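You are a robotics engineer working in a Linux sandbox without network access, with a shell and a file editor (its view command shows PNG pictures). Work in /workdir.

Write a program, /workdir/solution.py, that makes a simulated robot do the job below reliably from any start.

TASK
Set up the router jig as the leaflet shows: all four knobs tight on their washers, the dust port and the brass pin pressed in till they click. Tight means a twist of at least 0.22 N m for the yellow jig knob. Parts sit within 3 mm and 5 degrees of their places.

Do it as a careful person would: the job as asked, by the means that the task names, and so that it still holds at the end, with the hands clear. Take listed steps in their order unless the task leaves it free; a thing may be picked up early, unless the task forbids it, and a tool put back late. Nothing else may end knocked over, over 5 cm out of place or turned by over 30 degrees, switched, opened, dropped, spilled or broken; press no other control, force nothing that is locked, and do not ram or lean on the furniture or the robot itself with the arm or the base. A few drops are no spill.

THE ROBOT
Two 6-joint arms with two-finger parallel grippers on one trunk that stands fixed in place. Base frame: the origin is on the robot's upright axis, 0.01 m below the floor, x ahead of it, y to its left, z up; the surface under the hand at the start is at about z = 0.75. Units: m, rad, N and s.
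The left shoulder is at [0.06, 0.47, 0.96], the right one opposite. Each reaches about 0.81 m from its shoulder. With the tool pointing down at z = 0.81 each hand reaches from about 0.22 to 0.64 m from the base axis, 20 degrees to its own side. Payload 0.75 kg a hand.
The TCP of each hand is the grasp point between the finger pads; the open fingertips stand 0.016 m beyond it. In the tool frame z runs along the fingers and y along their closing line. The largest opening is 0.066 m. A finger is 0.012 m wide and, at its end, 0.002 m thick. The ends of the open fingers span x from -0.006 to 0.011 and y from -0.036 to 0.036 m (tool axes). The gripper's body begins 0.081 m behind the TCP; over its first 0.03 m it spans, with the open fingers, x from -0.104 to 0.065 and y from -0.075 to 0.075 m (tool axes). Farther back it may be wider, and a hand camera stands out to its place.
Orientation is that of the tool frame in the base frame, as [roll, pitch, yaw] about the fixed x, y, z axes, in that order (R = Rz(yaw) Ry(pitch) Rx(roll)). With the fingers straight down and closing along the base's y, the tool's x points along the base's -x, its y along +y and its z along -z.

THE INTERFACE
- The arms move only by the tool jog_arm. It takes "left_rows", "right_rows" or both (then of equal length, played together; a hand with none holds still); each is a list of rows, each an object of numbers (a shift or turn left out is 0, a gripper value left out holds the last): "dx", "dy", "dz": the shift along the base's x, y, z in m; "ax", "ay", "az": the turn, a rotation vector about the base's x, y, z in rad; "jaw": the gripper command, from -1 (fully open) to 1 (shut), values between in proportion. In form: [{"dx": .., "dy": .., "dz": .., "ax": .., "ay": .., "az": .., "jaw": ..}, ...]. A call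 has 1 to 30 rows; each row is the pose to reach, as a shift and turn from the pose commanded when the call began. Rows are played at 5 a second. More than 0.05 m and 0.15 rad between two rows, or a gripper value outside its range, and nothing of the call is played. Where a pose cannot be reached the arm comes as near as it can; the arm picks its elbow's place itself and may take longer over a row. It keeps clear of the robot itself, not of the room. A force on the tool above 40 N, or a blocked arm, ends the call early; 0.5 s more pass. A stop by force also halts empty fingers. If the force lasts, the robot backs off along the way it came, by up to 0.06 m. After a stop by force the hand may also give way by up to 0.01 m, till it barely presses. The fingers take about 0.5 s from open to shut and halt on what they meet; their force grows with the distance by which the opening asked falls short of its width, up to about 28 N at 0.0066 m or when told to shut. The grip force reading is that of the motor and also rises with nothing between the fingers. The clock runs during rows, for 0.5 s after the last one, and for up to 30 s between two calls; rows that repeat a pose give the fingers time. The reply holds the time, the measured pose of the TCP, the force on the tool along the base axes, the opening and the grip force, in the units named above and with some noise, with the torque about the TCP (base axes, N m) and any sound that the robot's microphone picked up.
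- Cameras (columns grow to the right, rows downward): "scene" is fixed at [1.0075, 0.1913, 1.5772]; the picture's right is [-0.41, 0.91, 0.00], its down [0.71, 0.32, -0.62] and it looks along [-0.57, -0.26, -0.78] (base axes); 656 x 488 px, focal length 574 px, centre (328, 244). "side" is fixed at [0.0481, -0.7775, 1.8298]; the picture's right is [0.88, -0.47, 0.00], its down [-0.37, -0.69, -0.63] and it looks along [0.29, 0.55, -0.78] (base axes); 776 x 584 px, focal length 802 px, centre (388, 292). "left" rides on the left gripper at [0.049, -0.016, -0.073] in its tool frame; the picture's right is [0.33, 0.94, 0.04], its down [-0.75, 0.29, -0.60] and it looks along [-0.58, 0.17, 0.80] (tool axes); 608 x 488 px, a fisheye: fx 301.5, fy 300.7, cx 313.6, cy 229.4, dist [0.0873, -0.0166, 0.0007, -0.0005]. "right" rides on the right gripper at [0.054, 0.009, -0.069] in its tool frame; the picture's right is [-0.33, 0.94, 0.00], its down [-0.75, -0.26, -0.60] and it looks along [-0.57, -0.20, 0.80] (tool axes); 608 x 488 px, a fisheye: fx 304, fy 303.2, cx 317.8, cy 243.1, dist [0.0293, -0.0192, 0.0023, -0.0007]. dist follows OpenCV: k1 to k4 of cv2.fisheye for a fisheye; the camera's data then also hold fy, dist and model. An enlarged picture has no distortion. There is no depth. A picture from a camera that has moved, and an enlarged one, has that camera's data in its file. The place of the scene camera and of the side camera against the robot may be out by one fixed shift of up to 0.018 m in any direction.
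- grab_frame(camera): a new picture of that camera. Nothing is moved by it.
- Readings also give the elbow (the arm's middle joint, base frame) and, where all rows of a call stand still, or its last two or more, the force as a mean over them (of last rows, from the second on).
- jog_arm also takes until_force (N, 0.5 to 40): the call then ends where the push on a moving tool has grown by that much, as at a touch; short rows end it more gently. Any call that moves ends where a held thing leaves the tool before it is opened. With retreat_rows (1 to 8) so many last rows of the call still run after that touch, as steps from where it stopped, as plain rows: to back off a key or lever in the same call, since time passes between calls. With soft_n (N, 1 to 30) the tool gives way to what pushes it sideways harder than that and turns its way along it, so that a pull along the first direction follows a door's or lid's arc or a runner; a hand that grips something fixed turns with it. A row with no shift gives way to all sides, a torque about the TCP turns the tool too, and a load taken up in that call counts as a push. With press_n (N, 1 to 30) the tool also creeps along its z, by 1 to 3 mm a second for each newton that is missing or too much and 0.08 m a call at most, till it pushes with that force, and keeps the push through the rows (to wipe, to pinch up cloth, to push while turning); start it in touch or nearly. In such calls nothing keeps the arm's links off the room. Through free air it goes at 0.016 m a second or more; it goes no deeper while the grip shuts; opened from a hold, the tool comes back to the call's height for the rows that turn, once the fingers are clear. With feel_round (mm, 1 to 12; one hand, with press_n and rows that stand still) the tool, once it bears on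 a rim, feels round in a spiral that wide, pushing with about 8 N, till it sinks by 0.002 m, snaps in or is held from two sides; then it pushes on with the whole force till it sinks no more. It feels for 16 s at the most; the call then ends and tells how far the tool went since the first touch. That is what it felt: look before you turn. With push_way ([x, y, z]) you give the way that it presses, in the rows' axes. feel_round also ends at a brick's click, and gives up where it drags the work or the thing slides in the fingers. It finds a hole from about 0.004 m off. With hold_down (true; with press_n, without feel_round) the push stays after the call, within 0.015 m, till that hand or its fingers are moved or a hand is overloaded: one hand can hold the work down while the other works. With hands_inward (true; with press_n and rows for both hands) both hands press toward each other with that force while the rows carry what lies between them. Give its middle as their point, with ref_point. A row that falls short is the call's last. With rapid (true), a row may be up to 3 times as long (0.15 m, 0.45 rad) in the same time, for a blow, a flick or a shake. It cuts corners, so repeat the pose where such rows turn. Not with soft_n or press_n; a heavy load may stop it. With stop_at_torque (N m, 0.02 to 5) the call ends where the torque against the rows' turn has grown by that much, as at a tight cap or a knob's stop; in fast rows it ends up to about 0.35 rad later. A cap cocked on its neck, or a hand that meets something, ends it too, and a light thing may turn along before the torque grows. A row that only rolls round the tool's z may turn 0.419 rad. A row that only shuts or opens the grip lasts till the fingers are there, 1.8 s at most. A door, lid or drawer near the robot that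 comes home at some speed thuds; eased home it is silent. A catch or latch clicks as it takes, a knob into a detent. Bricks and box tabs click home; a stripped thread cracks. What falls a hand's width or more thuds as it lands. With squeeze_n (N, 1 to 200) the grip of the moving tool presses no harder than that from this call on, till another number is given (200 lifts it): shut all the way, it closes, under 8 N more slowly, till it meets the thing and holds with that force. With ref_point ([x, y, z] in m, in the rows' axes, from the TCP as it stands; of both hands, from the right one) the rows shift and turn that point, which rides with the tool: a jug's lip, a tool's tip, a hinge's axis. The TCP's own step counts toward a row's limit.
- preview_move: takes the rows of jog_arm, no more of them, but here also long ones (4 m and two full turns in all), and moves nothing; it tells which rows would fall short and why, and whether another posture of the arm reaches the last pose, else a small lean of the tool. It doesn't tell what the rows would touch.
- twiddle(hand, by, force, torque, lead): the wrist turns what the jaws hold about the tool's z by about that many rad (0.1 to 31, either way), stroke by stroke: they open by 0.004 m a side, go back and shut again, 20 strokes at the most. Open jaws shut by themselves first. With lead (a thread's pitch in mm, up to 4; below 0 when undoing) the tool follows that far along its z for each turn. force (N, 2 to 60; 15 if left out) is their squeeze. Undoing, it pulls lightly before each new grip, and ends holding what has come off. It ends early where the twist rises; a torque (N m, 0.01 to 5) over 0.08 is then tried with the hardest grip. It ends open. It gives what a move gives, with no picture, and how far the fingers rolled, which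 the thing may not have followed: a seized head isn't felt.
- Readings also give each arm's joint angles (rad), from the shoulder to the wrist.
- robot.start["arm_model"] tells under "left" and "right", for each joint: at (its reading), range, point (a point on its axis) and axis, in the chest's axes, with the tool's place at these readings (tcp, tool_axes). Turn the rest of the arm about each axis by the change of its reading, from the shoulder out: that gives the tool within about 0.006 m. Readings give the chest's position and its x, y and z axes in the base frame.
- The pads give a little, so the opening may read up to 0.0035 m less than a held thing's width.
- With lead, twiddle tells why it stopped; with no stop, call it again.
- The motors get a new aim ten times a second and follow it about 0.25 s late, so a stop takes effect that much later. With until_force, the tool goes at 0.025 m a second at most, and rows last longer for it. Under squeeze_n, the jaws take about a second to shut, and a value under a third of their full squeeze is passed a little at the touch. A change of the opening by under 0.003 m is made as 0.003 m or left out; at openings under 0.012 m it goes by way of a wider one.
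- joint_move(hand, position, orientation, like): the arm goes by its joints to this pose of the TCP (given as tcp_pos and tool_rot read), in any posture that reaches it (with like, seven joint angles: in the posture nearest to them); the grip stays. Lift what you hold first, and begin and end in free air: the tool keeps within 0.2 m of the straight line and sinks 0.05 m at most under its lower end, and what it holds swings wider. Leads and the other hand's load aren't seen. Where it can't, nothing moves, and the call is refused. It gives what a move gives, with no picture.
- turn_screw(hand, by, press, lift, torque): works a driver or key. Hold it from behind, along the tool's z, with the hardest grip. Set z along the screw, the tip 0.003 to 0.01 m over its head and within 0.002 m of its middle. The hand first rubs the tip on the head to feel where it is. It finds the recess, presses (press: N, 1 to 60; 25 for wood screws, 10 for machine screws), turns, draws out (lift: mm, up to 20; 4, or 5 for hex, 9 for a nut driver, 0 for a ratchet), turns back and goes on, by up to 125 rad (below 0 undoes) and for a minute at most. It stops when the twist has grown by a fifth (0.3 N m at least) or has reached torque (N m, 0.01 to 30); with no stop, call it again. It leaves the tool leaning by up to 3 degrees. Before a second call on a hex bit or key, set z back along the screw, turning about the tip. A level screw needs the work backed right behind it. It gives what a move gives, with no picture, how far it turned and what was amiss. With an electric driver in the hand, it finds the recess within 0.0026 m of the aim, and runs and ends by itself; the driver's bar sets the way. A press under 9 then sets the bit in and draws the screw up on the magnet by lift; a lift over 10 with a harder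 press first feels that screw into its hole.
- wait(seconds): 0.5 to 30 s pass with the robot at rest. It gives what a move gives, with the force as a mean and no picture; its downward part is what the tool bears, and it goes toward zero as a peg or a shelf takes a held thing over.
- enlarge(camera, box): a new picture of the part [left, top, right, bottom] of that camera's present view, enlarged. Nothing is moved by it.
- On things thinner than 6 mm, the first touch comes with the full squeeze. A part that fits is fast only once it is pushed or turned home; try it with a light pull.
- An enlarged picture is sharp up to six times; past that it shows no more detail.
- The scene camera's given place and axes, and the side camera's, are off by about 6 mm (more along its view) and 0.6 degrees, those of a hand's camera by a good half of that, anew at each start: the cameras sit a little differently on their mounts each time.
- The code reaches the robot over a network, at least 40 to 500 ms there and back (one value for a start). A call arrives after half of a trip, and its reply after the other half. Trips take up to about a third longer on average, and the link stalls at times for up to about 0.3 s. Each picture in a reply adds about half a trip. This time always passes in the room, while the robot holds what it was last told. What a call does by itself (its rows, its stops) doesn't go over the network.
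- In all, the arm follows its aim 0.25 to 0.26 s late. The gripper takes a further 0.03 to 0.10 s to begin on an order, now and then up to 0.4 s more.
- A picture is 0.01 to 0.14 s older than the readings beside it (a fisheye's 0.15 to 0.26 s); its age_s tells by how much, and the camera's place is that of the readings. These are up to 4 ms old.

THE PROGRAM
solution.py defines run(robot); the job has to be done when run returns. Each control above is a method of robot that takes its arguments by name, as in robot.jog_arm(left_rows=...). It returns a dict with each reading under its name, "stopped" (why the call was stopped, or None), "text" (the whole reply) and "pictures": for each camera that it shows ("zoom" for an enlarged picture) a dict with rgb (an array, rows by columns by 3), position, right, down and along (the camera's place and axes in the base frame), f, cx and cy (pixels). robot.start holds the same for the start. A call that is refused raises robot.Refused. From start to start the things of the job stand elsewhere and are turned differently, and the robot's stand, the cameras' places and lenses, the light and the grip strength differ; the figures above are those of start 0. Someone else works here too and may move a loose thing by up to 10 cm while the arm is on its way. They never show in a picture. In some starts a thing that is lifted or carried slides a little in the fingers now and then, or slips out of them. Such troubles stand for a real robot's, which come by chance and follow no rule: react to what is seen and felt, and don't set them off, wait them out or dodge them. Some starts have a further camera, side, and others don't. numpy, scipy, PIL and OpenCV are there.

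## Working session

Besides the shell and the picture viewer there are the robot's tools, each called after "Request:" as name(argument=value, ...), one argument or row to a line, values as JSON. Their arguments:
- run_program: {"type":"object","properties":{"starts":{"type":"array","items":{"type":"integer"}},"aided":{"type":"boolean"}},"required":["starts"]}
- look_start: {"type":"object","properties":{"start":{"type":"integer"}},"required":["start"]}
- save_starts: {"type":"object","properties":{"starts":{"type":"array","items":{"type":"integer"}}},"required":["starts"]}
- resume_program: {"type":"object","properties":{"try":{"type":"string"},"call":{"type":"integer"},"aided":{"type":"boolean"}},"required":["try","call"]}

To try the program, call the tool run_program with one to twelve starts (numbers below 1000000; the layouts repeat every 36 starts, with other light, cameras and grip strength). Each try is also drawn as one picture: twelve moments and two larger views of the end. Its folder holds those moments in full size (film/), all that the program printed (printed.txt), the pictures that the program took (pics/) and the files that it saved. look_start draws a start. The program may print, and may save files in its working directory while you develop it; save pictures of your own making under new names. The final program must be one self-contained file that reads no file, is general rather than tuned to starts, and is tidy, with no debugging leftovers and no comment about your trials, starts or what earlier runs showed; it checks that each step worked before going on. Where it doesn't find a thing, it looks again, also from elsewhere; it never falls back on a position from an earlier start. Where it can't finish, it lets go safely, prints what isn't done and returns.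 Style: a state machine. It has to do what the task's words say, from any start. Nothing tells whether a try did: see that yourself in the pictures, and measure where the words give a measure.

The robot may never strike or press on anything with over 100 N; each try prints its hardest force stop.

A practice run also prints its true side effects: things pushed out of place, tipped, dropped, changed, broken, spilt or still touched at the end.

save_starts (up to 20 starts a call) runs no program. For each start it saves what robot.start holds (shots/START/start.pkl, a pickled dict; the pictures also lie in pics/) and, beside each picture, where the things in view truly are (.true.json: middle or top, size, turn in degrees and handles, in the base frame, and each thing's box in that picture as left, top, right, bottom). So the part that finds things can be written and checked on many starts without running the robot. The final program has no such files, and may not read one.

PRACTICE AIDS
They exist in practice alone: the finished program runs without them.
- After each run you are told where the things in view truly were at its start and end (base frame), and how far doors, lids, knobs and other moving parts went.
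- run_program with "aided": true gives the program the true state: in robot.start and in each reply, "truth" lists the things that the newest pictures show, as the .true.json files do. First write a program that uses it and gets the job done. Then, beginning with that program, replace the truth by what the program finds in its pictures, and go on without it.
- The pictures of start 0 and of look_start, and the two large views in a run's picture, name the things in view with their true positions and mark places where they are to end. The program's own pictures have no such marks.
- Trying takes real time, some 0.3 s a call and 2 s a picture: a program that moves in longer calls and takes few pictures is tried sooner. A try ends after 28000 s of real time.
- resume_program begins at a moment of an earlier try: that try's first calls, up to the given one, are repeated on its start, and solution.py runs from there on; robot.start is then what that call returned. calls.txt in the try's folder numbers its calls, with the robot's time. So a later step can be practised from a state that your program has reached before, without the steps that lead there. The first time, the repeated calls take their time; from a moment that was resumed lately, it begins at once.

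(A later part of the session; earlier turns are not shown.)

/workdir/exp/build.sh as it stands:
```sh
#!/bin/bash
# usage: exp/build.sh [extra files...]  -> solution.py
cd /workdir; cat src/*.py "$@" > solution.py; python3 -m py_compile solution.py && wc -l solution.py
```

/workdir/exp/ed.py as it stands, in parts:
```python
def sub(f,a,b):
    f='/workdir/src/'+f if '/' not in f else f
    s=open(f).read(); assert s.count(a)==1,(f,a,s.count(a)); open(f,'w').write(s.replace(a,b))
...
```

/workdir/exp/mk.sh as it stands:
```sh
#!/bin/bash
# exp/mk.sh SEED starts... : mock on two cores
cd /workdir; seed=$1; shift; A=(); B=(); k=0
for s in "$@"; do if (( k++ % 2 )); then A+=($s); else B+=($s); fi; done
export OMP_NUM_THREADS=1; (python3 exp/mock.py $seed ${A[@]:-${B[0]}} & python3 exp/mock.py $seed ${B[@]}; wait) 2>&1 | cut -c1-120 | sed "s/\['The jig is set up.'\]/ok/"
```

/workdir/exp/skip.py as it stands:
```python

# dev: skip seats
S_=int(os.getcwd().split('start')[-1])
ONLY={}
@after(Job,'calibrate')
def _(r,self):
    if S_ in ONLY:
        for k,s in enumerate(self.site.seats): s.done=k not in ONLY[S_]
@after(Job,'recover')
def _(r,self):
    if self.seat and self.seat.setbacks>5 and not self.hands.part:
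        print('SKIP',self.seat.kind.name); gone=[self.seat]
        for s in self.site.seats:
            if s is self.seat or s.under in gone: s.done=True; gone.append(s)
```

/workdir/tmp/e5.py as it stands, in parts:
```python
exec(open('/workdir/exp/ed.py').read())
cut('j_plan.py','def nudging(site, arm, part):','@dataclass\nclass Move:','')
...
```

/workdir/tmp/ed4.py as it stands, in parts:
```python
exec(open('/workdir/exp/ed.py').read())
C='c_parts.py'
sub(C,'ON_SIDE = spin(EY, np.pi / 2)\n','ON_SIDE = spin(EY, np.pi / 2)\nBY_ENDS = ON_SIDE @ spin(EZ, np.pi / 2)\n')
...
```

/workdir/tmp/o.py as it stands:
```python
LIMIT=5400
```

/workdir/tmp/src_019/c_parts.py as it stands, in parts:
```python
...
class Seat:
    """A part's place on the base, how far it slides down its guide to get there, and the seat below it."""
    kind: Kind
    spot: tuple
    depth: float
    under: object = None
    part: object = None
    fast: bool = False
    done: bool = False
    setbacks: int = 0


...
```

```bash
cd /workdir && cat > tmp/ed5.py <<'EOF'
exec(open('/workdir/exp/ed.py').read())
sub('c_parts.py','''    part: object = None
    fast: bool = False''','''    part: object = None
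    arm: object = None
    fast: bool = False''')
EOF
python3 tmp/ed5.py; timeout 570 exp/mk.sh 1 33 30 25 | sort -n | tr '\n' ';'; timeout 500 exp/mk.sh 2 $(seq 0 7) $(seq 9 35) | sort -n | tr '\n' ';'
```

```text
25 takes=18 pulls=3 49s ok ;30 takes=15 pulls=3 32s ok ;33 takes=22 pulls=4 67s ok ;0 takes=14 pulls=1 19s ok ;1 takes=16 pulls=2 34s ok ;2 takes=17 pulls=2 35s ok ;3 takes=15 pulls=3 13s ok ;4 takes=17 pulls=3 16s ok ;5 takes=15 pulls=3 13s ok ;6 takes=16 pulls=2 13s ok ;7 takes=15 pulls=2 12s ok ;9 takes=16 pulls=2 49s ok ;10 takes=14 pulls=1 12s ok ;11 takes=16 pulls=2 12s ok ;12 takes=16 pulls=2 26s ok ;13 takes=14 pulls=2 10s ok ;14 takes=15 pulls=2 27s ok ;15 takes=14 pulls=2 8s ok ;16 takes=14 pulls=2 9s ok ;17 takes=15 pulls=2 10s ok ;18 takes=16 pulls=1 9s ok ;19 takes=15 pulls=2 10s ok ;20 takes=16 pulls=2 15s ok ;21 takes=18 pulls=2 22s ok ;22 takes=17 pulls=2 15s ok ;23 takes=13 pulls=2 8s ok ;24 takes=15 pulls=2 14s ok ;25 takes=18 pulls=3 44s ok ;26 takes=15 pulls=1 10s ok ;27 takes=15 pulls=3 12s ok ;28 takes=14 pulls=1 29s ok ;29 takes=14 pulls=3 11s ok ;30 takes=15 pulls=3 32s ok ;31 takes=13 pulls=2 8s ok ;32 takes=17 pulls=2 61s ok ;33 takes=22 pulls=4 66s ok ;34 takes=15 pulls=1 9s ok ;35 takes=15 pulls=2 10s ok ;
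```

```bash
cd /workdir; exp/build.sh exp/x.py exp/skip.py tmp/o.py && rm -rf tmp/src_019 && cp -r src tmp/src_019 && rm -rf runs/01[0-7]_*/pics; du -sh runs
```

```text
2756 solution.py
3.2G	runs
```

Request:
run_program(
  starts=[8,30,24,28,29,31,32,33,34,35,9,14],
  aided=true,
)

```text
start 8: the program ran to its end; ended at 2210 s after 1399 calls; force stops 0; side effects: none; picture: runs/019_start8/film.png
truly, at the start (base frame, m): router jig base middle [0.536, 0.03, 0.788], turned -97.0 degrees; beech jig fence middle [0.402, 0.068, 0.766], turned 86.0 degrees; red feather comb middle [0.661, 0.091, 0.751], turned -92.0 degrees; red feather comb middle [0.46, 0.499, 0.746], turned 25.0 degrees; thick nylon washer middle [0.433, -0.213, 0.751], turned 169.0 degrees; thick nylon washer middle [0.403, -0.145, 0.751], turned 27.0 degrees; thick nylon washer middle [0.311, -0.279, 0.742], turned -118.0 degrees; thick nylon washer middle [0.314, -0.161, 0.742], turned 176.0 degrees; yellow jig knob middle [0.58, -0.274, 0.758], turned -104.0 degrees; yellow jig knob middle [0.653, -0.169, 0.749], turned -31.0 degrees; yellow jig knob middle [0.357, -0.249, 0.758], turned -34.0 degrees; yellow jig knob middle [0.503, -0.327, 0.758], turned 157.0 degrees; dust port middle [0.454, 0.268, 0.76], turned -7.0 degrees; brass starting pin middle [0.359, 0.355, 0.753], turned 51.0 degrees; router jig parts board middle [0.484, 0.043, 0.748], turned -90.0 degrees
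truly, at the end (base frame, m): router jig base middle [0.424, -0.189, 0.788], turned -82.0 degrees; beech jig fence middle [0.475, -0.182, 0.79], turned -82.0 degrees; red feather comb middle [0.661, 0.091, 0.751], turned -91.0 degrees; red feather comb middle [0.407, -0.255, 0.779], turned -82.0 degrees; thick nylon washer middle [0.617, -0.224, 0.751], turned 124.0 degrees; thick nylon washer middle [0.399, -0.276, 0.792], turned -23.0 degrees; thick nylon washer middle [0.489, -0.285, 0.813], turned -101.0 degrees; thick nylon washer middle [0.462, -0.079, 0.813], turned -149.0 degrees; yellow jig knob middle [0.489, -0.285, 0.828], turned -155.0 degrees; yellow jig knob middle [0.653, -0.169, 0.749], turned -31.0 degrees; yellow jig knob middle [0.399, -0.276, 0.807], turned -65.0 degrees; yellow jig knob middle [0.461, -0.079, 0.828], turned 160.0 degrees; dust port middle [0.478, -0.181, 0.82], turned 146.0 degrees; brass starting pin middle [0.413, -0.064, 0.781], turned 112.0 degrees
CHOOSE: there is no way to bring the comb to its place
SKIP comb
The jig is set up.
real 2999 cpu 226

start 30: the program ran to its end; ended at 2980 s after 1426 calls; force stops 0; side effects: none; picture: runs/019_start30/film.png
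truly, at the start (base frame, m): router jig base middle [0.491, -0.055, 0.787], turned -84.0 degrees; beech jig fence middle [0.345, -0.031, 0.765], turned 85.0 degrees; red feather comb middle [0.413, 0.19, 0.755], turned -70.0 degrees; red feather comb middle [0.53, 0.341, 0.755], turned -6.0 degrees; thick nylon washer middle [0.632, -0.179, 0.741], turned 166.0 degrees; thick nylon washer middle [0.349, -0.206, 0.75], turned -142.0 degrees; thick nylon washer middle [0.622, -0.27, 0.741], turned 164.0 degrees; thick nylon washer middle [0.286, -0.355, 0.75], turned -82.0 degrees; yellow jig knob middle [0.476, -0.293, 0.757], turned 42.0 degrees; yellow jig knob middle [0.333, -0.265, 0.757], turned -70.0 degrees; yellow jig knob middle [0.436, -0.366, 0.757], turned 15.0 degrees; yellow jig knob middle [0.258, -0.02, 0.754], turned -108.0 degrees; dust port middle [0.348, 0.182, 0.76], turned -119.0 degrees; brass starting pin middle [0.429, 0.112, 0.753], turned 179.0 degrees; router jig parts board middle [0.446, -0.04, 0.747], turned -95.0 degrees
truly, at the end (base frame, m): router jig base middle [0.402, -0.179, 0.787], turned -118.0 degrees; beech jig fence middle [0.448, -0.204, 0.789], turned -118.0 degrees; red feather comb middle [0.348, -0.223, 0.779], turned -118.0 degrees; red feather comb middle [0.412, -0.105, 0.779], turned -119.0 degrees; thick nylon washer middle [0.393, -0.118, 0.792], turned 160.0 degrees; thick nylon washer middle [0.398, -0.298, 0.813], turned -153.0 degrees; thick nylon washer middle [0.329, -0.236, 0.792], turned 33.0 degrees; thick nylon washer middle [0.499, -0.11, 0.813], turned -36.0 degrees; yellow jig knob middle [0.329, -0.236, 0.807], turned 42.0 degrees; yellow jig knob middle [0.398, -0.298, 0.828], turned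 -19.0 degrees; yellow jig knob middle [0.499, -0.111, 0.828], turned 41.0 degrees; yellow jig knob middle [0.393, -0.117, 0.807], turned -2.0 degrees; dust port middle [0.451, -0.206, 0.82], turned 99.0 degrees; brass starting pin middle [0.467, -0.07, 0.78], turned 119.0 degrees
CHOOSE: there is no way to bring the brass pin to its place
The jig is set up.
real 4409 cpu 273

start 24: the program ran to its end; ended at 1828 s after 1168 calls; force stops 0; side effects: none; picture: runs/019_start24/film.png
truly, at the start (base frame, m): router jig base middle [0.492, -0.045, 0.786], turned -83.0 degrees; beech jig fence middle [0.312, -0.068, 0.764], turned 96.0 degrees; red feather comb middle [0.52, 0.34, 0.753], turned -8.0 degrees; red feather comb middle [0.361, 0.182, 0.753], turned -38.0 degrees; thick nylon washer middle [0.374, -0.055, 0.749], turned 72.0 degrees; thick nylon washer middle [0.278, -0.28, 0.739], turned 27.0 degrees; thick nylon washer middle [0.416, -0.322, 0.749], turned -120.0 degrees; thick nylon washer middle [0.623, -0.289, 0.749], turned -89.0 degrees; yellow jig knob middle [0.479, -0.425, 0.756], turned -57.0 degrees; yellow jig knob middle [0.316, -0.396, 0.756], turned -162.0 degrees; yellow jig knob middle [0.494, -0.366, 0.756], turned -149.0 degrees; yellow jig knob middle [0.589, -0.415, 0.756], turned 148.0 degrees; dust port middle [0.425, 0.233, 0.759], turned -72.0 degrees; brass starting pin middle [0.381, 0.296, 0.751], turned -25.0 degrees; router jig parts board middle [0.45, -0.067, 0.745], turned -86.0 degrees
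truly, at the end (base frame, m): router jig base middle [0.427, -0.026, 0.786], turned -78.0 degrees; beech jig fence middle [0.48, -0.016, 0.788], turned -78.0 degrees; red feather comb middle [0.415, -0.096, 0.778], turned -78.0 degrees; red feather comb middle [0.387, 0.038, 0.778], turned -78.0 degrees; thick nylon washer middle [0.502, -0.121, 0.812], turned 105.0 degrees; thick nylon washer middle [0.409, -0.118, 0.791], turned 57.0 degrees; thick nylon washer middle [0.38, 0.016, 0.791], turned -77.0 degrees; thick nylon washer middle [0.458, 0.089, 0.812], turned -92.0 degrees; yellow jig knob middle [0.458, 0.09, 0.828], turned -158.0 degrees; yellow jig knob middle [0.381, 0.016, 0.806], turned 160.0 degrees; yellow jig knob middle [0.502, -0.12, 0.828], turned -59.0 degrees; yellow jig knob middle [0.409, -0.118, 0.806], turned -112.0 degrees; dust port middle [0.483, -0.015, 0.82], turned 163.0 degrees; brass starting pin middle [0.407, 0.101, 0.779], turned 71.0 degrees
The jig is set up.
real 2869 cpu 144

start 28: the program ran to its end; ended at 1795 s after 1188 calls; force stops 0; side effects: none; picture: runs/019_start28/film.png
truly, at the start (base frame, m): router jig base middle [0.458, 0.033, 0.788], turned -84.0 degrees; beech jig fence middle [0.297, 0.117, 0.765], turned -93.0 degrees; red feather comb middle [0.463, 0.432, 0.754], turned -97.0 degrees; red feather comb middle [0.485, 0.299, 0.754], turned 8.0 degrees; thick nylon washer middle [0.23, 0.003, 0.74], turned 96.0 degrees; thick nylon washer middle [0.408, -0.287, 0.75], turned -28.0 degrees; thick nylon washer middle [0.284, -0.325, 0.75], turned -152.0 degrees; thick nylon washer middle [0.255, -0.064, 0.75], turned -81.0 degrees; yellow jig knob middle [0.512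, -0.165, 0.757], turned -59.0 degrees; yellow jig knob middle [0.506, -0.331, 0.757], turned -154.0 degrees; yellow jig knob middle [0.296, -0.17, 0.757], turned 3.0 degrees; yellow jig knob middle [0.379, -0.149, 0.757], turned -85.0 degrees; dust port middle [0.605, 0.213, 0.749], turned -21.0 degrees; brass starting pin middle [0.304, 0.446, 0.752], turned -168.0 degrees; router jig parts board middle [0.411, 0.042, 0.747], turned -92.0 degrees
truly, at the end (base frame, m): router jig base middle [0.425, 0.027, 0.788], turned -95.0 degrees; beech jig fence middle [0.479, 0.022, 0.79], turned -95.0 degrees; red feather comb middle [0.406, 0.101, 0.779], turned -95.0 degrees; red feather comb middle [0.393, -0.036, 0.779], turned -95.0 degrees; thick nylon washer middle [0.393, 0.081, 0.792], turned -52.0 degrees; thick nylon washer middle [0.469, -0.086, 0.814], turned 43.0 degrees; thick nylon washer middle [0.489, 0.129, 0.814], turned 127.0 degrees; thick nylon washer middle [0.38, -0.056, 0.792], turned 111.0 degrees; yellow jig knob middle [0.393, 0.081, 0.808], turned 47.0 degrees; yellow jig knob middle [0.469, -0.086, 0.83], turned -28.0 degrees; yellow jig knob middle [0.38, -0.056, 0.808], turned 167.0 degrees; yellow jig knob middle [0.489, 0.129, 0.829], turned -29.0 degrees; dust port middle [0.482, 0.021, 0.821], turned 149.0 degrees; brass starting pin middle [0.443, 0.155, 0.781], turned 55.0 degrees
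The jig is set up.
real 3095 cpu 178

start 29: the program ran to its end; ended at 2423 s after 1355 calls; force stops 0; side effects: none; picture: runs/019_start29/film.png
truly, at the start (base frame, m): router jig base middle [0.52, -0.083, 0.785], turned -78.0 degrees; beech jig fence middle [0.375, -0.146, 0.763], turned -93.0 degrees; red feather comb middle [0.519, 0.359, 0.749], turned 110.0 degrees; red feather comb middle [0.324, 0.108, 0.752], turned 114.0 degrees; thick nylon washer middle [0.313, -0.438, 0.748], turned -16.0 degrees; thick nylon washer middle [0.36, -0.342, 0.748], turned -63.0 degrees; thick nylon washer middle [0.615, -0.342, 0.748], turned 136.0 degrees; thick nylon washer middle [0.287, -0.021, 0.738], turned 20.0 degrees; yellow jig knob middle [0.284, -0.202, 0.745], turned -12.0 degrees; yellow jig knob middle [0.535, -0.282, 0.755], turned 92.0 degrees; yellow jig knob middle [0.593, -0.389, 0.755], turned -62.0 degrees; yellow jig knob middle [0.424, -0.438, 0.755], turned -25.0 degrees; dust port middle [0.658, 0.152, 0.747], turned -28.0 degrees; brass starting pin middle [0.415, 0.083, 0.75], turned -28.0 degrees; router jig parts board middle [0.461, -0.069, 0.745], turned -89.0 degrees; router jig leaflet middle [0.76, -0.179, 0.867], turned -93.0 degrees
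truly, at the end (base frame, m): router jig base middle [0.422, -0.077, 0.785], turned -67.0 degrees; beech jig fence middle [0.471, -0.057, 0.786], turned -67.0 degrees; red feather comb middle [0.372, -0.023, 0.776], turned -67.0 degrees; red feather comb middle [0.424, -0.145, 0.776], turned -67.0 degrees; thick nylon washer middle [0.422, -0.168, 0.789], turned 23.0 degrees; thick nylon washer middle [0.511, -0.153, 0.81], turned -40.0 degrees; thick nylon washer middle [0.37, -0.046, 0.789], turned -37.0 degrees; thick nylon washer middle [0.429, 0.039, 0.81], turned -35.0 degrees; yellow jig knob middle [0.37, -0.046, 0.804], turned 4.0 degrees; yellow jig knob middle [0.511, -0.153, 0.825], turned 49.0 degrees; yellow jig knob middle [0.43, 0.039, 0.825], turned -58.0 degrees; yellow jig knob middle [0.422, -0.168, 0.804], turned -12.0 degrees; dust port middle [0.474, -0.056, 0.817], turned 178.0 degrees; brass starting pin middle [0.379, 0.04, 0.777], turned -147.0 degrees
TAKE: the brass pin is not where it was
The jig is set up.
real 3998 cpu 175

start 31: the program ran to its end; ended at 2167 s after 1308 calls; force stops 0; side effects: none; picture: runs/019_start31/film.png
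truly, at the start (base frame, m): router jig base middle [0.501, -0.068, 0.783], turned -80.0 degrees; beech jig fence middle [0.379, -0.093, 0.761], turned 93.0 degrees; red feather comb middle [0.567, 0.193, 0.75], turned 29.0 degrees; red feather comb middle [0.425, 0.324, 0.75], turned 138.0 degrees; thick nylon washer middle [0.28, -0.15, 0.737], turned 39.0 degrees; thick nylon washer middle [0.351, -0.368, 0.746], turned -24.0 degrees; thick nylon washer middle [0.471, -0.409, 0.746], turned 105.0 degrees; thick nylon washer middle [0.263, -0.323, 0.737], turned -110.0 degrees; yellow jig knob middle [0.577, -0.423, 0.753], turned 11.0 degrees; yellow jig knob middle [0.46, -0.265, 0.753], turned -130.0 degrees; yellow jig knob middle [0.65, -0.131, 0.743], turned 118.0 degrees; yellow jig knob middle [0.641, -0.228, 0.743], turned 88.0 degrees; dust port middle [0.349, 0.226, 0.756], turned 48.0 degrees; brass starting pin middle [0.484, 0.162, 0.748], turned 3.0 degrees; router jig parts board middle [0.473, -0.064, 0.743], turned -95.0 degrees
truly, at the end (base frame, m): router jig base middle [0.423, -0.027, 0.783], turned -81.0 degrees; beech jig fence middle [0.475, -0.019, 0.784], turned -81.0 degrees; red feather comb middle [0.388, 0.037, 0.774], turned -81.0 degrees; red feather comb middle [0.408, -0.094, 0.774], turned -81.0 degrees; thick nylon washer middle [0.401, -0.115, 0.787], turned 100.0 degrees; thick nylon washer middle [0.46, 0.084, 0.808], turned 165.0 degrees; thick nylon washer middle [0.49, -0.123, 0.808], turned 129.0 degrees; thick nylon washer middle [0.381, 0.016, 0.787], turned 175.0 degrees; yellow jig knob middle [0.4, -0.115, 0.802], turned 117.0 degrees; yellow jig knob middle [0.491, -0.122, 0.823], turned -78.0 degrees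; yellow jig knob middle [0.38, 0.016, 0.802], turned -136.0 degrees; yellow jig knob middle [0.459, 0.084, 0.823], turned 178.0 degrees; dust port middle [0.478, -0.019, 0.815], turned 161.0 degrees; brass starting pin middle [0.41, 0.097, 0.776], turned 131.0 degrees
TAKE: the fingers missed the fence
TAKE: the fence is not where it was
The jig is set up.
real 3250 cpu 173

start 32: the program ran to its end; ended at 2872 s after 1633 calls; force stops 0; side effects: none; picture: runs/019_start32/film.png
truly, at the start (base frame, m): router jig base middle [0.552, -0.004, 0.785], turned 92.0 degrees; beech jig fence middle [0.388, 0.053, 0.763], turned 92.0 degrees; red feather comb middle [0.428, 0.483, 0.748], turned -23.0 degrees; red feather comb middle [0.628, 0.315, 0.753], turned 101.0 degrees; thick nylon washer middle [0.686, -0.273, 0.739], turned 172.0 degrees; thick nylon washer middle [0.456, -0.322, 0.749], turned 166.0 degrees; thick nylon washer middle [0.373, -0.33, 0.749], turned 19.0 degrees; thick nylon washer middle [0.324, -0.19, 0.739], turned 15.0 degrees; yellow jig knob middle [0.558, -0.262, 0.755], turned -84.0 degrees; yellow jig knob middle [0.506, -0.209, 0.755], turned 109.0 degrees; yellow jig knob middle [0.315, -0.072, 0.746], turned 45.0 degrees; yellow jig knob middle [0.606, -0.306, 0.755], turned -117.0 degrees; dust port middle [0.579, 0.382, 0.757], turned -113.0 degrees; brass starting pin middle [0.359, 0.285, 0.751], turned -63.0 degrees; router jig parts board middle [0.486, 0.057, 0.745], turned -88.0 degrees
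truly, at the end (base frame, m): router jig base middle [0.399, 0.102, 0.785], turned 104.0 degrees; beech jig fence middle [0.349, 0.089, 0.787], turned 104.0 degrees; red feather comb middle [0.44, 0.042, 0.776], turned 104.0 degrees; red feather comb middle [0.408, 0.169, 0.776], turned 104.0 degrees; thick nylon washer middle [0.445, 0.064, 0.789], turned -144.0 degrees; thick nylon washer middle [0.375, -0.011, 0.81], turned -135.0 degrees; thick nylon washer middle [0.324, 0.189, 0.809], turned 166.0 degrees; thick nylon washer middle [0.414, 0.191, 0.789], turned 44.0 degrees; yellow jig knob middle [0.374, -0.011, 0.825], turned 134.0 degrees; yellow jig knob middle [0.324, 0.189, 0.824], turned -89.0 degrees; yellow jig knob middle [0.446, 0.063, 0.804], turned 33.0 degrees; yellow jig knob middle [0.413, 0.191, 0.804], turned 4.0 degrees; dust port middle [0.346, 0.088, 0.817], turned 144.0 degrees; brass starting pin middle [0.424, -0.019, 0.778], turned -105.0 degrees
TAKE: the brass pin is not where it was
CHECK: the knob is not in its place
TAKE: the fingers missed the knob
TAKE: the knob is not where it was
The jig is set up.
real 4240 cpu 361

start 33: the program ran to its end; ended at 2137 s after 1384 calls; force stops 0; side effects: none; picture: runs/019_start33/film.png
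truly, at the start (base frame, m): router jig base middle [0.52, 0.027, 0.792], turned 84.0 degrees; beech jig fence middle [0.377, -0.1, 0.769], turned 99.0 degrees; red feather comb middle [0.545, 0.342, 0.758], turned 81.0 degrees; red feather comb middle [0.337, 0.303, 0.758], turned 108.0 degrees; thick nylon washer middle [0.484, -0.31, 0.754], turned -173.0 degrees; thick nylon washer middle [0.293, -0.104, 0.752], turned -44.0 degrees; thick nylon washer middle [0.347, -0.386, 0.754], turned 123.0 degrees; thick nylon washer middle [0.3, -0.028, 0.754], turned 94.0 degrees; yellow jig knob middle [0.613, -0.314, 0.761], turned 29.0 degrees; yellow jig knob middle [0.51, -0.375, 0.761], turned 159.0 degrees; yellow jig knob middle [0.334, -0.294, 0.761], turned -32.0 degrees; yellow jig knob middle [0.547, -0.252, 0.761], turned -90.0 degrees; dust port middle [0.472, 0.286, 0.764], turned -55.0 degrees; brass starting pin middle [0.588, 0.244, 0.756], turned -168.0 degrees; router jig parts board middle [0.453, 0.003, 0.75], turned -85.0 degrees
truly, at the end (base frame, m): router jig base middle [0.395, 0.103, 0.792], turned 106.0 degrees; beech jig fence middle [0.342, 0.089, 0.794], turned 106.0 degrees; red feather comb middle [0.403, 0.175, 0.783], turned 105.0 degrees; red feather comb middle [0.44, 0.04, 0.783], turned 106.0 degrees; thick nylon washer middle [0.371, -0.017, 0.819], turned -158.0 degrees; thick nylon washer middle [0.445, 0.063, 0.797], turned -118.0 degrees; thick nylon washer middle [0.408, 0.198, 0.797], turned 63.0 degrees; thick nylon washer middle [0.312, 0.194, 0.819], turned 140.0 degrees; yellow jig knob middle [0.445, 0.063, 0.813], turned 47.0 degrees; yellow jig knob middle [0.408, 0.198, 0.813], turned 91.0 degrees; yellow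 jig knob middle [0.371, -0.017, 0.835], turned -14.0 degrees; yellow jig knob middle [0.312, 0.194, 0.835], turned 5.0 degrees; dust port middle [0.339, 0.088, 0.826], turned -133.0 degrees; brass starting pin middle [0.424, -0.025, 0.785], turned 136.0 degrees
CHECK: the comb is not down yet
The jig is set up.
real 3432 cpu 191

start 34: the program ran to its end; ended at 2398 s after 1519 calls; force stops 0; side effects: none; picture: runs/019_start34/film.png
truly, at the start (base frame, m): router jig base middle [0.504, -0.088, 0.779], turned -96.0 degrees; beech jig fence middle [0.331, -0.122, 0.758], turned 76.0 degrees; red feather comb middle [0.327, 0.209, 0.748], turned 175.0 degrees; red feather comb middle [0.588, 0.264, 0.748], turned 99.0 degrees; thick nylon washer middle [0.662, -0.236, 0.734], turned 25.0 degrees; thick nylon washer middle [0.412, -0.417, 0.744], turned 49.0 degrees; thick nylon washer middle [0.608, -0.431, 0.744], turned 21.0 degrees; thick nylon washer middle [0.63, -0.325, 0.744], turned -44.0 degrees; yellow jig knob middle [0.654, -0.369, 0.741], turned 25.0 degrees; yellow jig knob middle [0.546, -0.47, 0.75], turned -163.0 degrees; yellow jig knob middle [0.563, -0.372, 0.75], turned -145.0 degrees; yellow jig knob middle [0.416, -0.461, 0.75], turned 132.0 degrees; dust port middle [0.484, 0.106, 0.753], turned -162.0 degrees; brass starting pin middle [0.345, 0.067, 0.746], turned 41.0 degrees; router jig parts board middle [0.474, -0.105, 0.741], turned -89.0 degrees
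truly, at the end (base frame, m): router jig base middle [0.493, -0.135, 0.779], turned -92.0 degrees; beech jig fence middle [0.648, -0.111, 0.746], turned -89.0 degrees; red feather comb middle [0.465, -0.196, 0.771], turned -92.0 degrees; red feather comb middle [0.47, -0.066, 0.771], turned -92.0 degrees; thick nylon washer middle [0.689, -0.235, 0.734], turned 24.0 degrees; thick nylon washer middle [0.455, -0.215, 0.784], turned 137.0 degrees; thick nylon washer middle [0.459, -0.085, 0.784], turned 63.0 degrees; thick nylon washer middle [0.63, -0.325, 0.744], turned -44.0 degrees; yellow jig knob middle [0.654, -0.369, 0.741], turned 25.0 degrees; yellow jig knob middle [0.546, -0.47, 0.75], turned -163.0 degrees; yellow jig knob middle [0.455, -0.215, 0.798], turned -101.0 degrees; yellow jig knob middle [0.459, -0.085, 0.798], turned -145.0 degrees; dust port middle [0.482, 0.111, 0.752], turned 118.0 degrees; brass starting pin middle [0.502, -0.012, 0.773], turned -168.0 degrees
CHECK: the fence is not in its place
TAKE: the fence is not where it was
TAKE: the fingers missed the fence
SKIP fence
The jig is set up.
real 2849 cpu 309

start 35: the program ran to its end; ended at 2479 s after 1359 calls; force stops 1, the hardest at 45 N; side effects: none; picture: runs/019_start35/film.png
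truly, at the start (base frame, m): router jig base middle [0.553, -0.078, 0.784], turned 84.0 degrees; beech jig fence middle [0.337, -0.109, 0.762], turned 94.0 degrees; red feather comb middle [0.45, 0.125, 0.752], turned -147.0 degrees; red feather comb middle [0.473, 0.377, 0.742], turned 115.0 degrees; thick nylon washer middle [0.575, -0.335, 0.747], turned -106.0 degrees; thick nylon washer middle [0.648, -0.308, 0.737], turned 152.0 degrees; thick nylon washer middle [0.364, -0.316, 0.747], turned 85.0 degrees; thick nylon washer middle [0.316, -0.362, 0.747], turned 171.0 degrees; yellow jig knob middle [0.318, -0.474, 0.754], turned -114.0 degrees; yellow jig knob middle [0.473, -0.412, 0.754], turned 63.0 degrees; yellow jig knob middle [0.304, -0.28, 0.754], turned -10.0 degrees; yellow jig knob middle [0.281, -0.078, 0.754], turned 39.0 degrees; dust port middle [0.553, 0.279, 0.757], turned -61.0 degrees; brass starting pin middle [0.328, 0.144, 0.75], turned -14.0 degrees; router jig parts board middle [0.438, -0.103, 0.744], turned -86.0 degrees; blue work t-shirt middle [0.75, 0.221, 0.777], its own corners (two of the hem, then the upper outer ends) [[0.657, 0.207, 0.736], [0.759, 0.24, 0.735], [0.678, 0.087, 0.745], [0.677, 0.276, 0.734]], the middle of its top edge [0.862, 0.196, 0.738], 12% lying open
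truly, at the end (base frame, m): router jig base middle [0.471, -0.174, 0.784], turned 108.0 degrees; beech jig fence middle [0.421, -0.191, 0.786], turned 108.0 degrees; red feather comb middle [0.476, -0.105, 0.776], turned 108.0 degrees; red feather comb middle [0.518, -0.233, 0.776], turned 108.0 degrees; thick nylon washer middle [0.388, -0.09, 0.81], turned -106.0 degrees; thick nylon washer middle [0.522, -0.211, 0.789], turned -146.0 degrees; thick nylon washer middle [0.454, -0.292, 0.81], turned 88.0 degrees; thick nylon washer middle [0.48, -0.082, 0.789], turned 85.0 degrees; yellow jig knob middle [0.454, -0.292, 0.826], turned 111.0 degrees; yellow jig knob middle [0.388, -0.09, 0.826], turned -38.0 degrees; yellow jig knob middle [0.48, -0.082, 0.804], turned -113.0 degrees; yellow jig knob middle [0.522, -0.211, 0.804], turned -98.0 degrees; dust port middle [0.418, -0.191, 0.817], turned 160.0 degrees; brass starting pin middle [0.506, -0.298, 0.777], turned -102.0 degrees
TAKE: the left arm's move ended early: stopped in row 4 (left hand): the force on the tool passed i
TAKE: the comb is not where it was
The jig is set up.
real 4038 cpu 241

start 9: the program ran to its end; ended at 2165 s after 1328 calls; force stops 0; side effects: none; picture: runs/019_start9/film.png
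truly, at the start (base frame, m): router jig base middle [0.47, 0.045, 0.789], turned -102.0 degrees; beech jig fence middle [0.286, -0.087, 0.766], turned 90.0 degrees; red feather comb middle [0.538, 0.417, 0.755], turned 122.0 degrees; red feather comb middle [0.553, 0.309, 0.755], turned -123.0 degrees; thick nylon washer middle [0.491, -0.359, 0.751], turned 130.0 degrees; thick nylon washer middle [0.307, -0.374, 0.751], turned -39.0 degrees; thick nylon washer middle [0.578, -0.055, 0.751], turned -124.0 degrees; thick nylon washer middle [0.331, -0.108, 0.751], turned -10.0 degrees; yellow jig knob middle [0.55, -0.334, 0.758], turned 131.0 degrees; yellow jig knob middle [0.607, -0.159, 0.748], turned -50.0 degrees; yellow jig knob middle [0.299, -0.279, 0.758], turned 76.0 degrees; yellow jig knob middle [0.578, -0.276, 0.758], turned -174.0 degrees; dust port middle [0.312, 0.213, 0.761], turned 177.0 degrees; brass starting pin middle [0.36, 0.253, 0.753], turned 10.0 degrees; router jig parts board middle [0.428, 0.024, 0.747], turned -90.0 degrees
truly, at the end (base frame, m): router jig base middle [0.436, 0.069, 0.789], turned -116.0 degrees; beech jig fence middle [0.484, 0.045, 0.791], turned -116.0 degrees; red feather comb middle [0.444, 0.145, 0.78], turned -116.0 degrees; red feather comb middle [0.383, 0.022, 0.78], turned -116.0 degrees; thick nylon washer middle [0.437, -0.052, 0.815], turned 165.0 degrees; thick nylon washer middle [0.364, 0.008, 0.793], turned 144.0 degrees; thick nylon washer middle [0.425, 0.131, 0.793], turned -119.0 degrees; thick nylon washer middle [0.532, 0.142, 0.815], turned 9.0 degrees; yellow jig knob middle [0.437, -0.052, 0.83], turned -172.0 degrees; yellow jig knob middle [0.425, 0.131, 0.809], turned 23.0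 degrees; yellow jig knob middle [0.532, 0.142, 0.83], turned -82.0 degrees; yellow jig knob middle [0.364, 0.008, 0.809], turned -96.0 degrees; dust port middle [0.487, 0.044, 0.822], turned -166.0 degrees; brass starting pin middle [0.498, 0.183, 0.781], turned 108.0 degrees
  r = _umath_linalg.det(a, signature=signature)
PRESS: CRASH LinAlgError('SVD did not converge')
PRESS: the dust port doesn't show on its place
The jig is set up.
real 3494 cpu 186

start 14: the program ran to its end; ended at 2182 s after 1234 calls; force stops 0; side effects: none; picture: runs/019_start14/film.png
truly, at the start (base frame, m): router jig base middle [0.509, 0.023, 0.79], turned -89.0 degrees; beech jig fence middle [0.348, -0.034, 0.767], turned -94.0 degrees; red feather comb middle [0.539, 0.315, 0.757], turned 110.0 degrees; red feather comb middle [0.372, 0.285, 0.757], turned -21.0 degrees; thick nylon washer middle [0.526, -0.389, 0.753], turned 167.0 degrees; thick nylon washer middle [0.457, -0.311, 0.753], turned -5.0 degrees; thick nylon washer middle [0.576, -0.341, 0.753], turned 122.0 degrees; thick nylon washer middle [0.461, -0.369, 0.753], turned 45.0 degrees; yellow jig knob middle [0.598, -0.214, 0.759], turned 124.0 degrees; yellow jig knob middle [0.312, -0.317, 0.759], turned 107.0 degrees; yellow jig knob middle [0.354, -0.282, 0.759], turned -159.0 degrees; yellow jig knob middle [0.367, -0.368, 0.759], turned -16.0 degrees; dust port middle [0.308, 0.21, 0.763], turned -67.0 degrees; brass starting pin middle [0.291, 0.283, 0.755], turned 30.0 degrees; router jig parts board middle [0.439, 0.002, 0.749], turned -89.0 degrees; router jig leaflet middle [0.776, -0.184, 0.868], turned -91.0 degrees
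truly, at the end (base frame, m): router jig base middle [0.424, 0.023, 0.79], turned -94.0 degrees; beech jig fence middle [0.477, 0.02, 0.791], turned -94.0 degrees; red feather comb middle [0.403, 0.095, 0.781], turned -94.0 degrees; red feather comb middle [0.394, -0.039, 0.781], turned -94.0 degrees; thick nylon washer middle [0.469, -0.086, 0.815], turned -152.0 degrees; thick nylon washer middle [0.382, -0.058, 0.794], turned 37.0 degrees; thick nylon washer middle [0.391, 0.076, 0.794], turned 163.0 degrees; thick nylon washer middle [0.484, 0.125, 0.815], turned -33.0 degrees; yellow jig knob middle [0.391, 0.075, 0.809], turned -39.0 degrees; yellow jig knob middle [0.484, 0.125, 0.83], turned 50.0 degrees; yellow jig knob middle [0.382, -0.059, 0.809], turned 80.0 degrees; yellow jig knob middle [0.469, -0.086, 0.83], turned 127.0 degrees; dust port middle [0.48, 0.02, 0.822], turned 139.0 degrees; brass starting pin middle [0.438, 0.149, 0.782], turned 44.0 degrees
The jig is set up.
real 3451 cpu 143
```

```bash
cd /workdir; grep -n "Traceback" -B22 -A30 runs/019_start9/log.txt | cut -c1-200
```

```text
174-   #52 dust port sup=0.87/0.83 n=148 d=[0.1 0.4 0. ] [12. -5.  5.]
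175-    offset [-0.  -0.  20.3] tilt 5 F [-0.8, 1.2, 2.1]
176-    trim [ 0.5 -0.4  1.2] [ 3. -8. -1.] call 355
177-   #53 dust port sup=0.83/0.81 n=104 d=[-0.1  0.4  0. ] [11. -8.  4.]
178-    offset [-0.1  0.2  5.7] tilt 15 F [-0.2, -0.9, 5.8]
179-CHECK dust port call=360 real=678 cpu=60
180-   #54 jig sup=0.80/0.61 n=272 d=[ 0.1 -0.2 -0.2] [-0. -1.  3.]
181-   #55 inspect True sup=0.78 n=283 [-0.3  0.2  5.2] tilt 24
182-PRESS dust port call=362 real=681 cpu=61
183-   #56 jig sup=0.85/0.75 n=306 d=[-0.4  0.9 -0.9] [ 0. -0.  0.]
184-   #57 inspect True sup=0.87 n=279 [0.4 0.1 4.9] tilt 25
185-    trim [-0.5 -0.3  0.1] [-3.  2. -7.] call 373
186-    jog374  q6=0.01 w=23.8 g=32.5 F [7.6, -9.0, -1.1] M [0.1, -0.01, 0.0] []
187-   #58 jig sup=0.84/0.74 n=281 d=[-0.5 -0.  -0.4] [ 0.  0. -1.]
188-   #59 inspect True sup=0.85 n=237 [0.5 0.3 4.9] tilt 25
189-    push 3 F [-13.4, 13.0, -1.4] bias [0.4 0.4] tip [ 1.9 -1.7 17.8] lean 13
190-    push 3 F [10.8, -11.2, -0.2] bias [-2.   2.2] tip [-1.3  1.4 16.6] lean 13
191-    push 7 F [-12.3, 12.8, -1.4] bias [ 0.4 -0.3] tip [-0.3  1.1 25.2] lean 13
192-    push 7 F [-12.2, 13.5, -2.3] bias [ 0.2 -0.9] tip [-0.6  1.4 33.3] lean 13
193-    push 11 F [-9.8, 9.7, -1.0] bias [ 0.8 -2. ] tip [-1.   1.7 31.9] lean 13
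194-    push 11 F [-9.1, 10.4, -0.9] bias [ 1.6 -3.3] tip [-0.2  0.9 30.2] lean 13
195-    push 14 F [-5.4, 7.4, 0.3] bias [ 1.4 -3.6] tip [-0.7  3.2 21.5] lean 13
196:Traceback (most recent call last):
197-  File "solution.py", line 2701, in new
198-    try: r=old(self)
199-           ~~~^^^^^^
200-  File "solution.py", line 2510, in press
201-    self.hands.press(self.seat)
202-    ~~~~~~~~~~~~~~~~^^^^^^^^^^^
203-  File "solution.py", line 2179, in press
204-    if self.push_home(self.straighten(seat, point), point):
205-       ~~~~~~~~~~~~~~^^^^^^^^^^^^^^^^^^^^^^^^^^^^^^^^^^^^^
206-  File "solution.py", line 2683, in _ph2
207-    def _ph2(self,line,point): SPOT[0]=apply(line,point); return _ph(self,line,point)
208-                                                                 ~~~^^^^^^^^^^^^^^^^^
209-  File "solution.py", line 2222, in push_home
210-    arm.push(shifted(line, bias - 0.5 * drift), point, force)
211-    ~~~~~~~~^^^^^^^^^^^^^^^^^^^^^^^^^^^^^^^^^^^^^^^^^^^^^^^^^
212-  File "solution.py", line 2636, in new
213-    r=old(*a,**k); fn(r,*a,**k); return r
214-  File "solution.py", line 1080, in push
215-    self.play([q + self.lag(q, self.ways) + torques / STIFFNESS] * 2)
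216-    ~~~~~~~~~^^^^^^^^^^^^^^^^^^^^^^^^^^^^^^^^^^^^^^^^^^^^^^^^^^^^^^^^
217-  File "solution.py", line 980, in play
218-    step = step_between(self.chain.tool(before), self.chain.tool(aim))
219-  File "solution.py", line 112, in step_between
220-    return np.r_[B[:3, 3] - A[:3, 3], rotvec(B[:3, :3] @ A[:3, :3].T)]
221-                                      ~~~~~~^^^^^^^^^^^^^^^^^^^^^^^^^
222-  File "solution.py", line 48, in rotvec
223-    return Rotation.from_matrix(matrix[:3, :3]).as_rotvec()
224-           ~~~~~~~~~~~~~~~~~~~~^^^^^^^^^^^^^^^^
225-  File "scipy/spatial/transform/_rotation.pyx", line 1159, in scipy.spatial.transform._rotation.Rotation.from_matrix
```

```bash
cd /workdir && awk '/^CHOOSE fence|^CHOOSE brass/{f=1} f' runs/019_start34/log.txt | grep -n "TAKE fence" | head; grep -n "TAKE fence" -m1 -A75 runs/019_start34/log.txt | cut -c1-190
```

```text
44:TAKE fence call=239 real=513 cpu=60
158:TAKE fence call=410 real=766 cpu=102
162:TAKE fence call=415 real=776 cpu=104
382:TAKE fence call=748 real=1346 cpu=191
450:TAKE fence call=839 real=1511 cpu=219
538:TAKE fence call=959 real=1721 cpu=255
547:TAKE fence call=979 real=1748 cpu=257
125:TAKE fence call=239 real=513 cpu=60
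126-   #34 fence sup=0.98/0.95 n=480 d=[-0.  -2.2 -2.2] [ -4. -20.   2.]
127-    trim [-0.3  0.  -0.8] [-1. -2. -3.] call 254
128-    jog255  q6=-0.35 w=31.0 g=34.0 F [-1.5, 0.5, 3.0] M [-0.22, 0.13, -0.01] []
129-   #35 fence sup=0.94/0.90 n=457 d=[-0.1  0.4  0.3] [ 6.  1. -2.]
130-CARRY fence call=257 real=530 cpu=60
131-    dest True [561.1 -86.2 761.9] lean 20 cam 0.3
132-   #36 fence sup=0.84/0.63 n=457 d=[ 0.2 -0.1  0.1] [ 2. -3. -2.]
133-   #37 jig sup=0.93/0.90 n=134 d=[-1.1 -1.1 -1.2] [-0. -0.  3.]
134-   #38 fence sup=0.88/0.77 n=459 d=[0.2 0.  0.1] [-2. -2. -2.]
135-    offset [-0.7 -0.8 69.6] tilt 2 F [13.3, 8.3, -1.2]
136-    trim [-0.3 -0.1 -1.5] [1. 1. 4.] call 273
137-   #39 fence sup=0.89/0.74 n=464 d=[0.3 1.1 0. ] [36. -6.  0.]
138-    offset [ 0.3 -0.5 47. ] tilt 28 F [1.6, 0.3, 1.3]
139-   #40 fence sup=0.90/0.74 n=468 d=[0.3 1.1 0.3] [40. -5. -2.]
140-    offset [-0.6  0.9 37.5] tilt 47 F [-7.0, -8.0, 16.4]
141-   #41 fence sup=0.90/0.74 n=472 d=[0.3 1.4 0.2] [50. -7. -1.]
142-    offset [-0.6  0.7 37.9] tilt 47 F [-13.5, -11.2, 1.2]
143-   #42 fence sup=0.88/0.69 n=463 d=[ 0.1 -0.6  0.2] [-16.  -3.  -6.]
144-    offset [ 5.8  6.  56.5] tilt 22 F [-0.9, -3.2, 12.3]
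145-   #43 fence sup=0.87/0.74 n=472 d=[ 0.2 -0.1 -0.1] [-1. -4. -6.]
146-    offset [-1.1 -3.8 56.1] tilt 22 F [1.9, 1.3, -5.1]
147-CHECK fence call=293 real=594 cpu=61
148-   #44 jig sup=0.96/0.91 n=177 d=[ 3.6 -2.7 -1.2] [-0. -0. -4.]
149-   #45 inspect False sup=0.41 n=281 [-0.9 -0.1  0.3] tilt 47
150-   #46 jig sup=0.93/0.86 n=216 d=[ 0.2  1.  -0.4] [ 1. -0.  5.]
151-   #47 inspect False sup=0.15 n=557 [ 1.   0.1 32.7] tilt 70
152-   #48 jig sup=0.93/0.88 n=228 d=[ 0.6 -0.5 -0.3] [ 0.  0. -3.]
153-   #49 inspect False sup=0.34 n=410 [1.  0.6 1.2] tilt 19
154-   #50 jig sup=0.93/0.87 n=230 d=[ 0.4  0.2 -0.3] [1. 0. 0.]
155-   #51 inspect False sup=0.36 n=365 [ 0.9 -0.6  1.1] tilt 41
156->> Setback in CHECK: the fence is not in its place
157-RECOVER fence call=307 real=617 cpu=67
158-   #52 jig sup=0.93/0.89 n=379 d=[-0.8 -1.  -0.2] [ 0. -0.  0.]
159-SEARCH fence call=312 real=622 cpu=67
160-   cand 36 fence [0.17, 0.0]
161-   #53 id fence sup=0.53 tint=0.90 at=[641.8 -71.2 757.7] tilt=5 h=14.2
162-     -> 0
163-   cand 38 fence [0.16]
164-   #54 id fence sup=0.58 tint=0.90 at=[ 642.2 -112.9  754.6] tilt=7 h=8.7
165-     -> 0.38
166-   cand 40 fence [0.19, 0.0]
167-     -> 0
168-     -> 0
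169-   #55 id fence sup=0.62 tint=1.00 at=[ 646.7 -100.4  760.6] tilt=1 h=22.3
170-     -> 0
171-   cand 42 fence [0.09, 0.0]
172-     -> 0
173-   cand 42 fence [0.11]
174-   #56 id fence sup=0.60 tint=0.88 at=[639.  -62.3 761.4] tilt=5 h=17.4
175-     -> 0
176-   cand 44 fence [0.17, 0.01]
177-   #57 id fence sup=0.64 tint=0.98 at=[ 646.2 -122.7  737.4] tilt=10 h=-3.2
178-     -> 0.5
179-   cand 45 fence [0.17]
180-   #58 id fence sup=0.63 tint=0.98 at=[ 651.9 -124.7  733.6] tilt=13 h=-10.0
181-     -> 0.48
182-   cand 47 fence [0.22]
183-   #59 id fence sup=0.61 tint=0.99 at=[ 654.1 -108.8  734.7] tilt=11 h=-0.4
184-     -> 0.48
185-   cand 48 fence [0.21]
186-   #60 id fence sup=0.60 tint=0.99 at=[ 653.5 -109.6  735.5] tilt=11 h=-0.1
187-     -> 0.48
188-   cand 50 fence [0.09, 0.05, 0.01]
189-   #61 id fence sup=0.72 tint=0.99 at=[644.4 -78.9 738.6] tilt=8 h=-2.8
190-     -> 0.46
191-   cand 51 fence [0.1]
192-   #62 id fence sup=0.69 tint=0.98 at=[650.5 -76.  733. ] tilt=11 h=-2.6
193-     -> 0.48
194-   cand 53 fence [0.16, 0.15, 0.1]
195-     -> 0
196-   #63 id fence sup=0.52 tint=1.00 at=[640.9 -50.  754.4] tilt=3 h=12.8
197-     -> 0.27
198-     -> 0
199-   cand 54 fence [0.15]
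200-     -> 0
```

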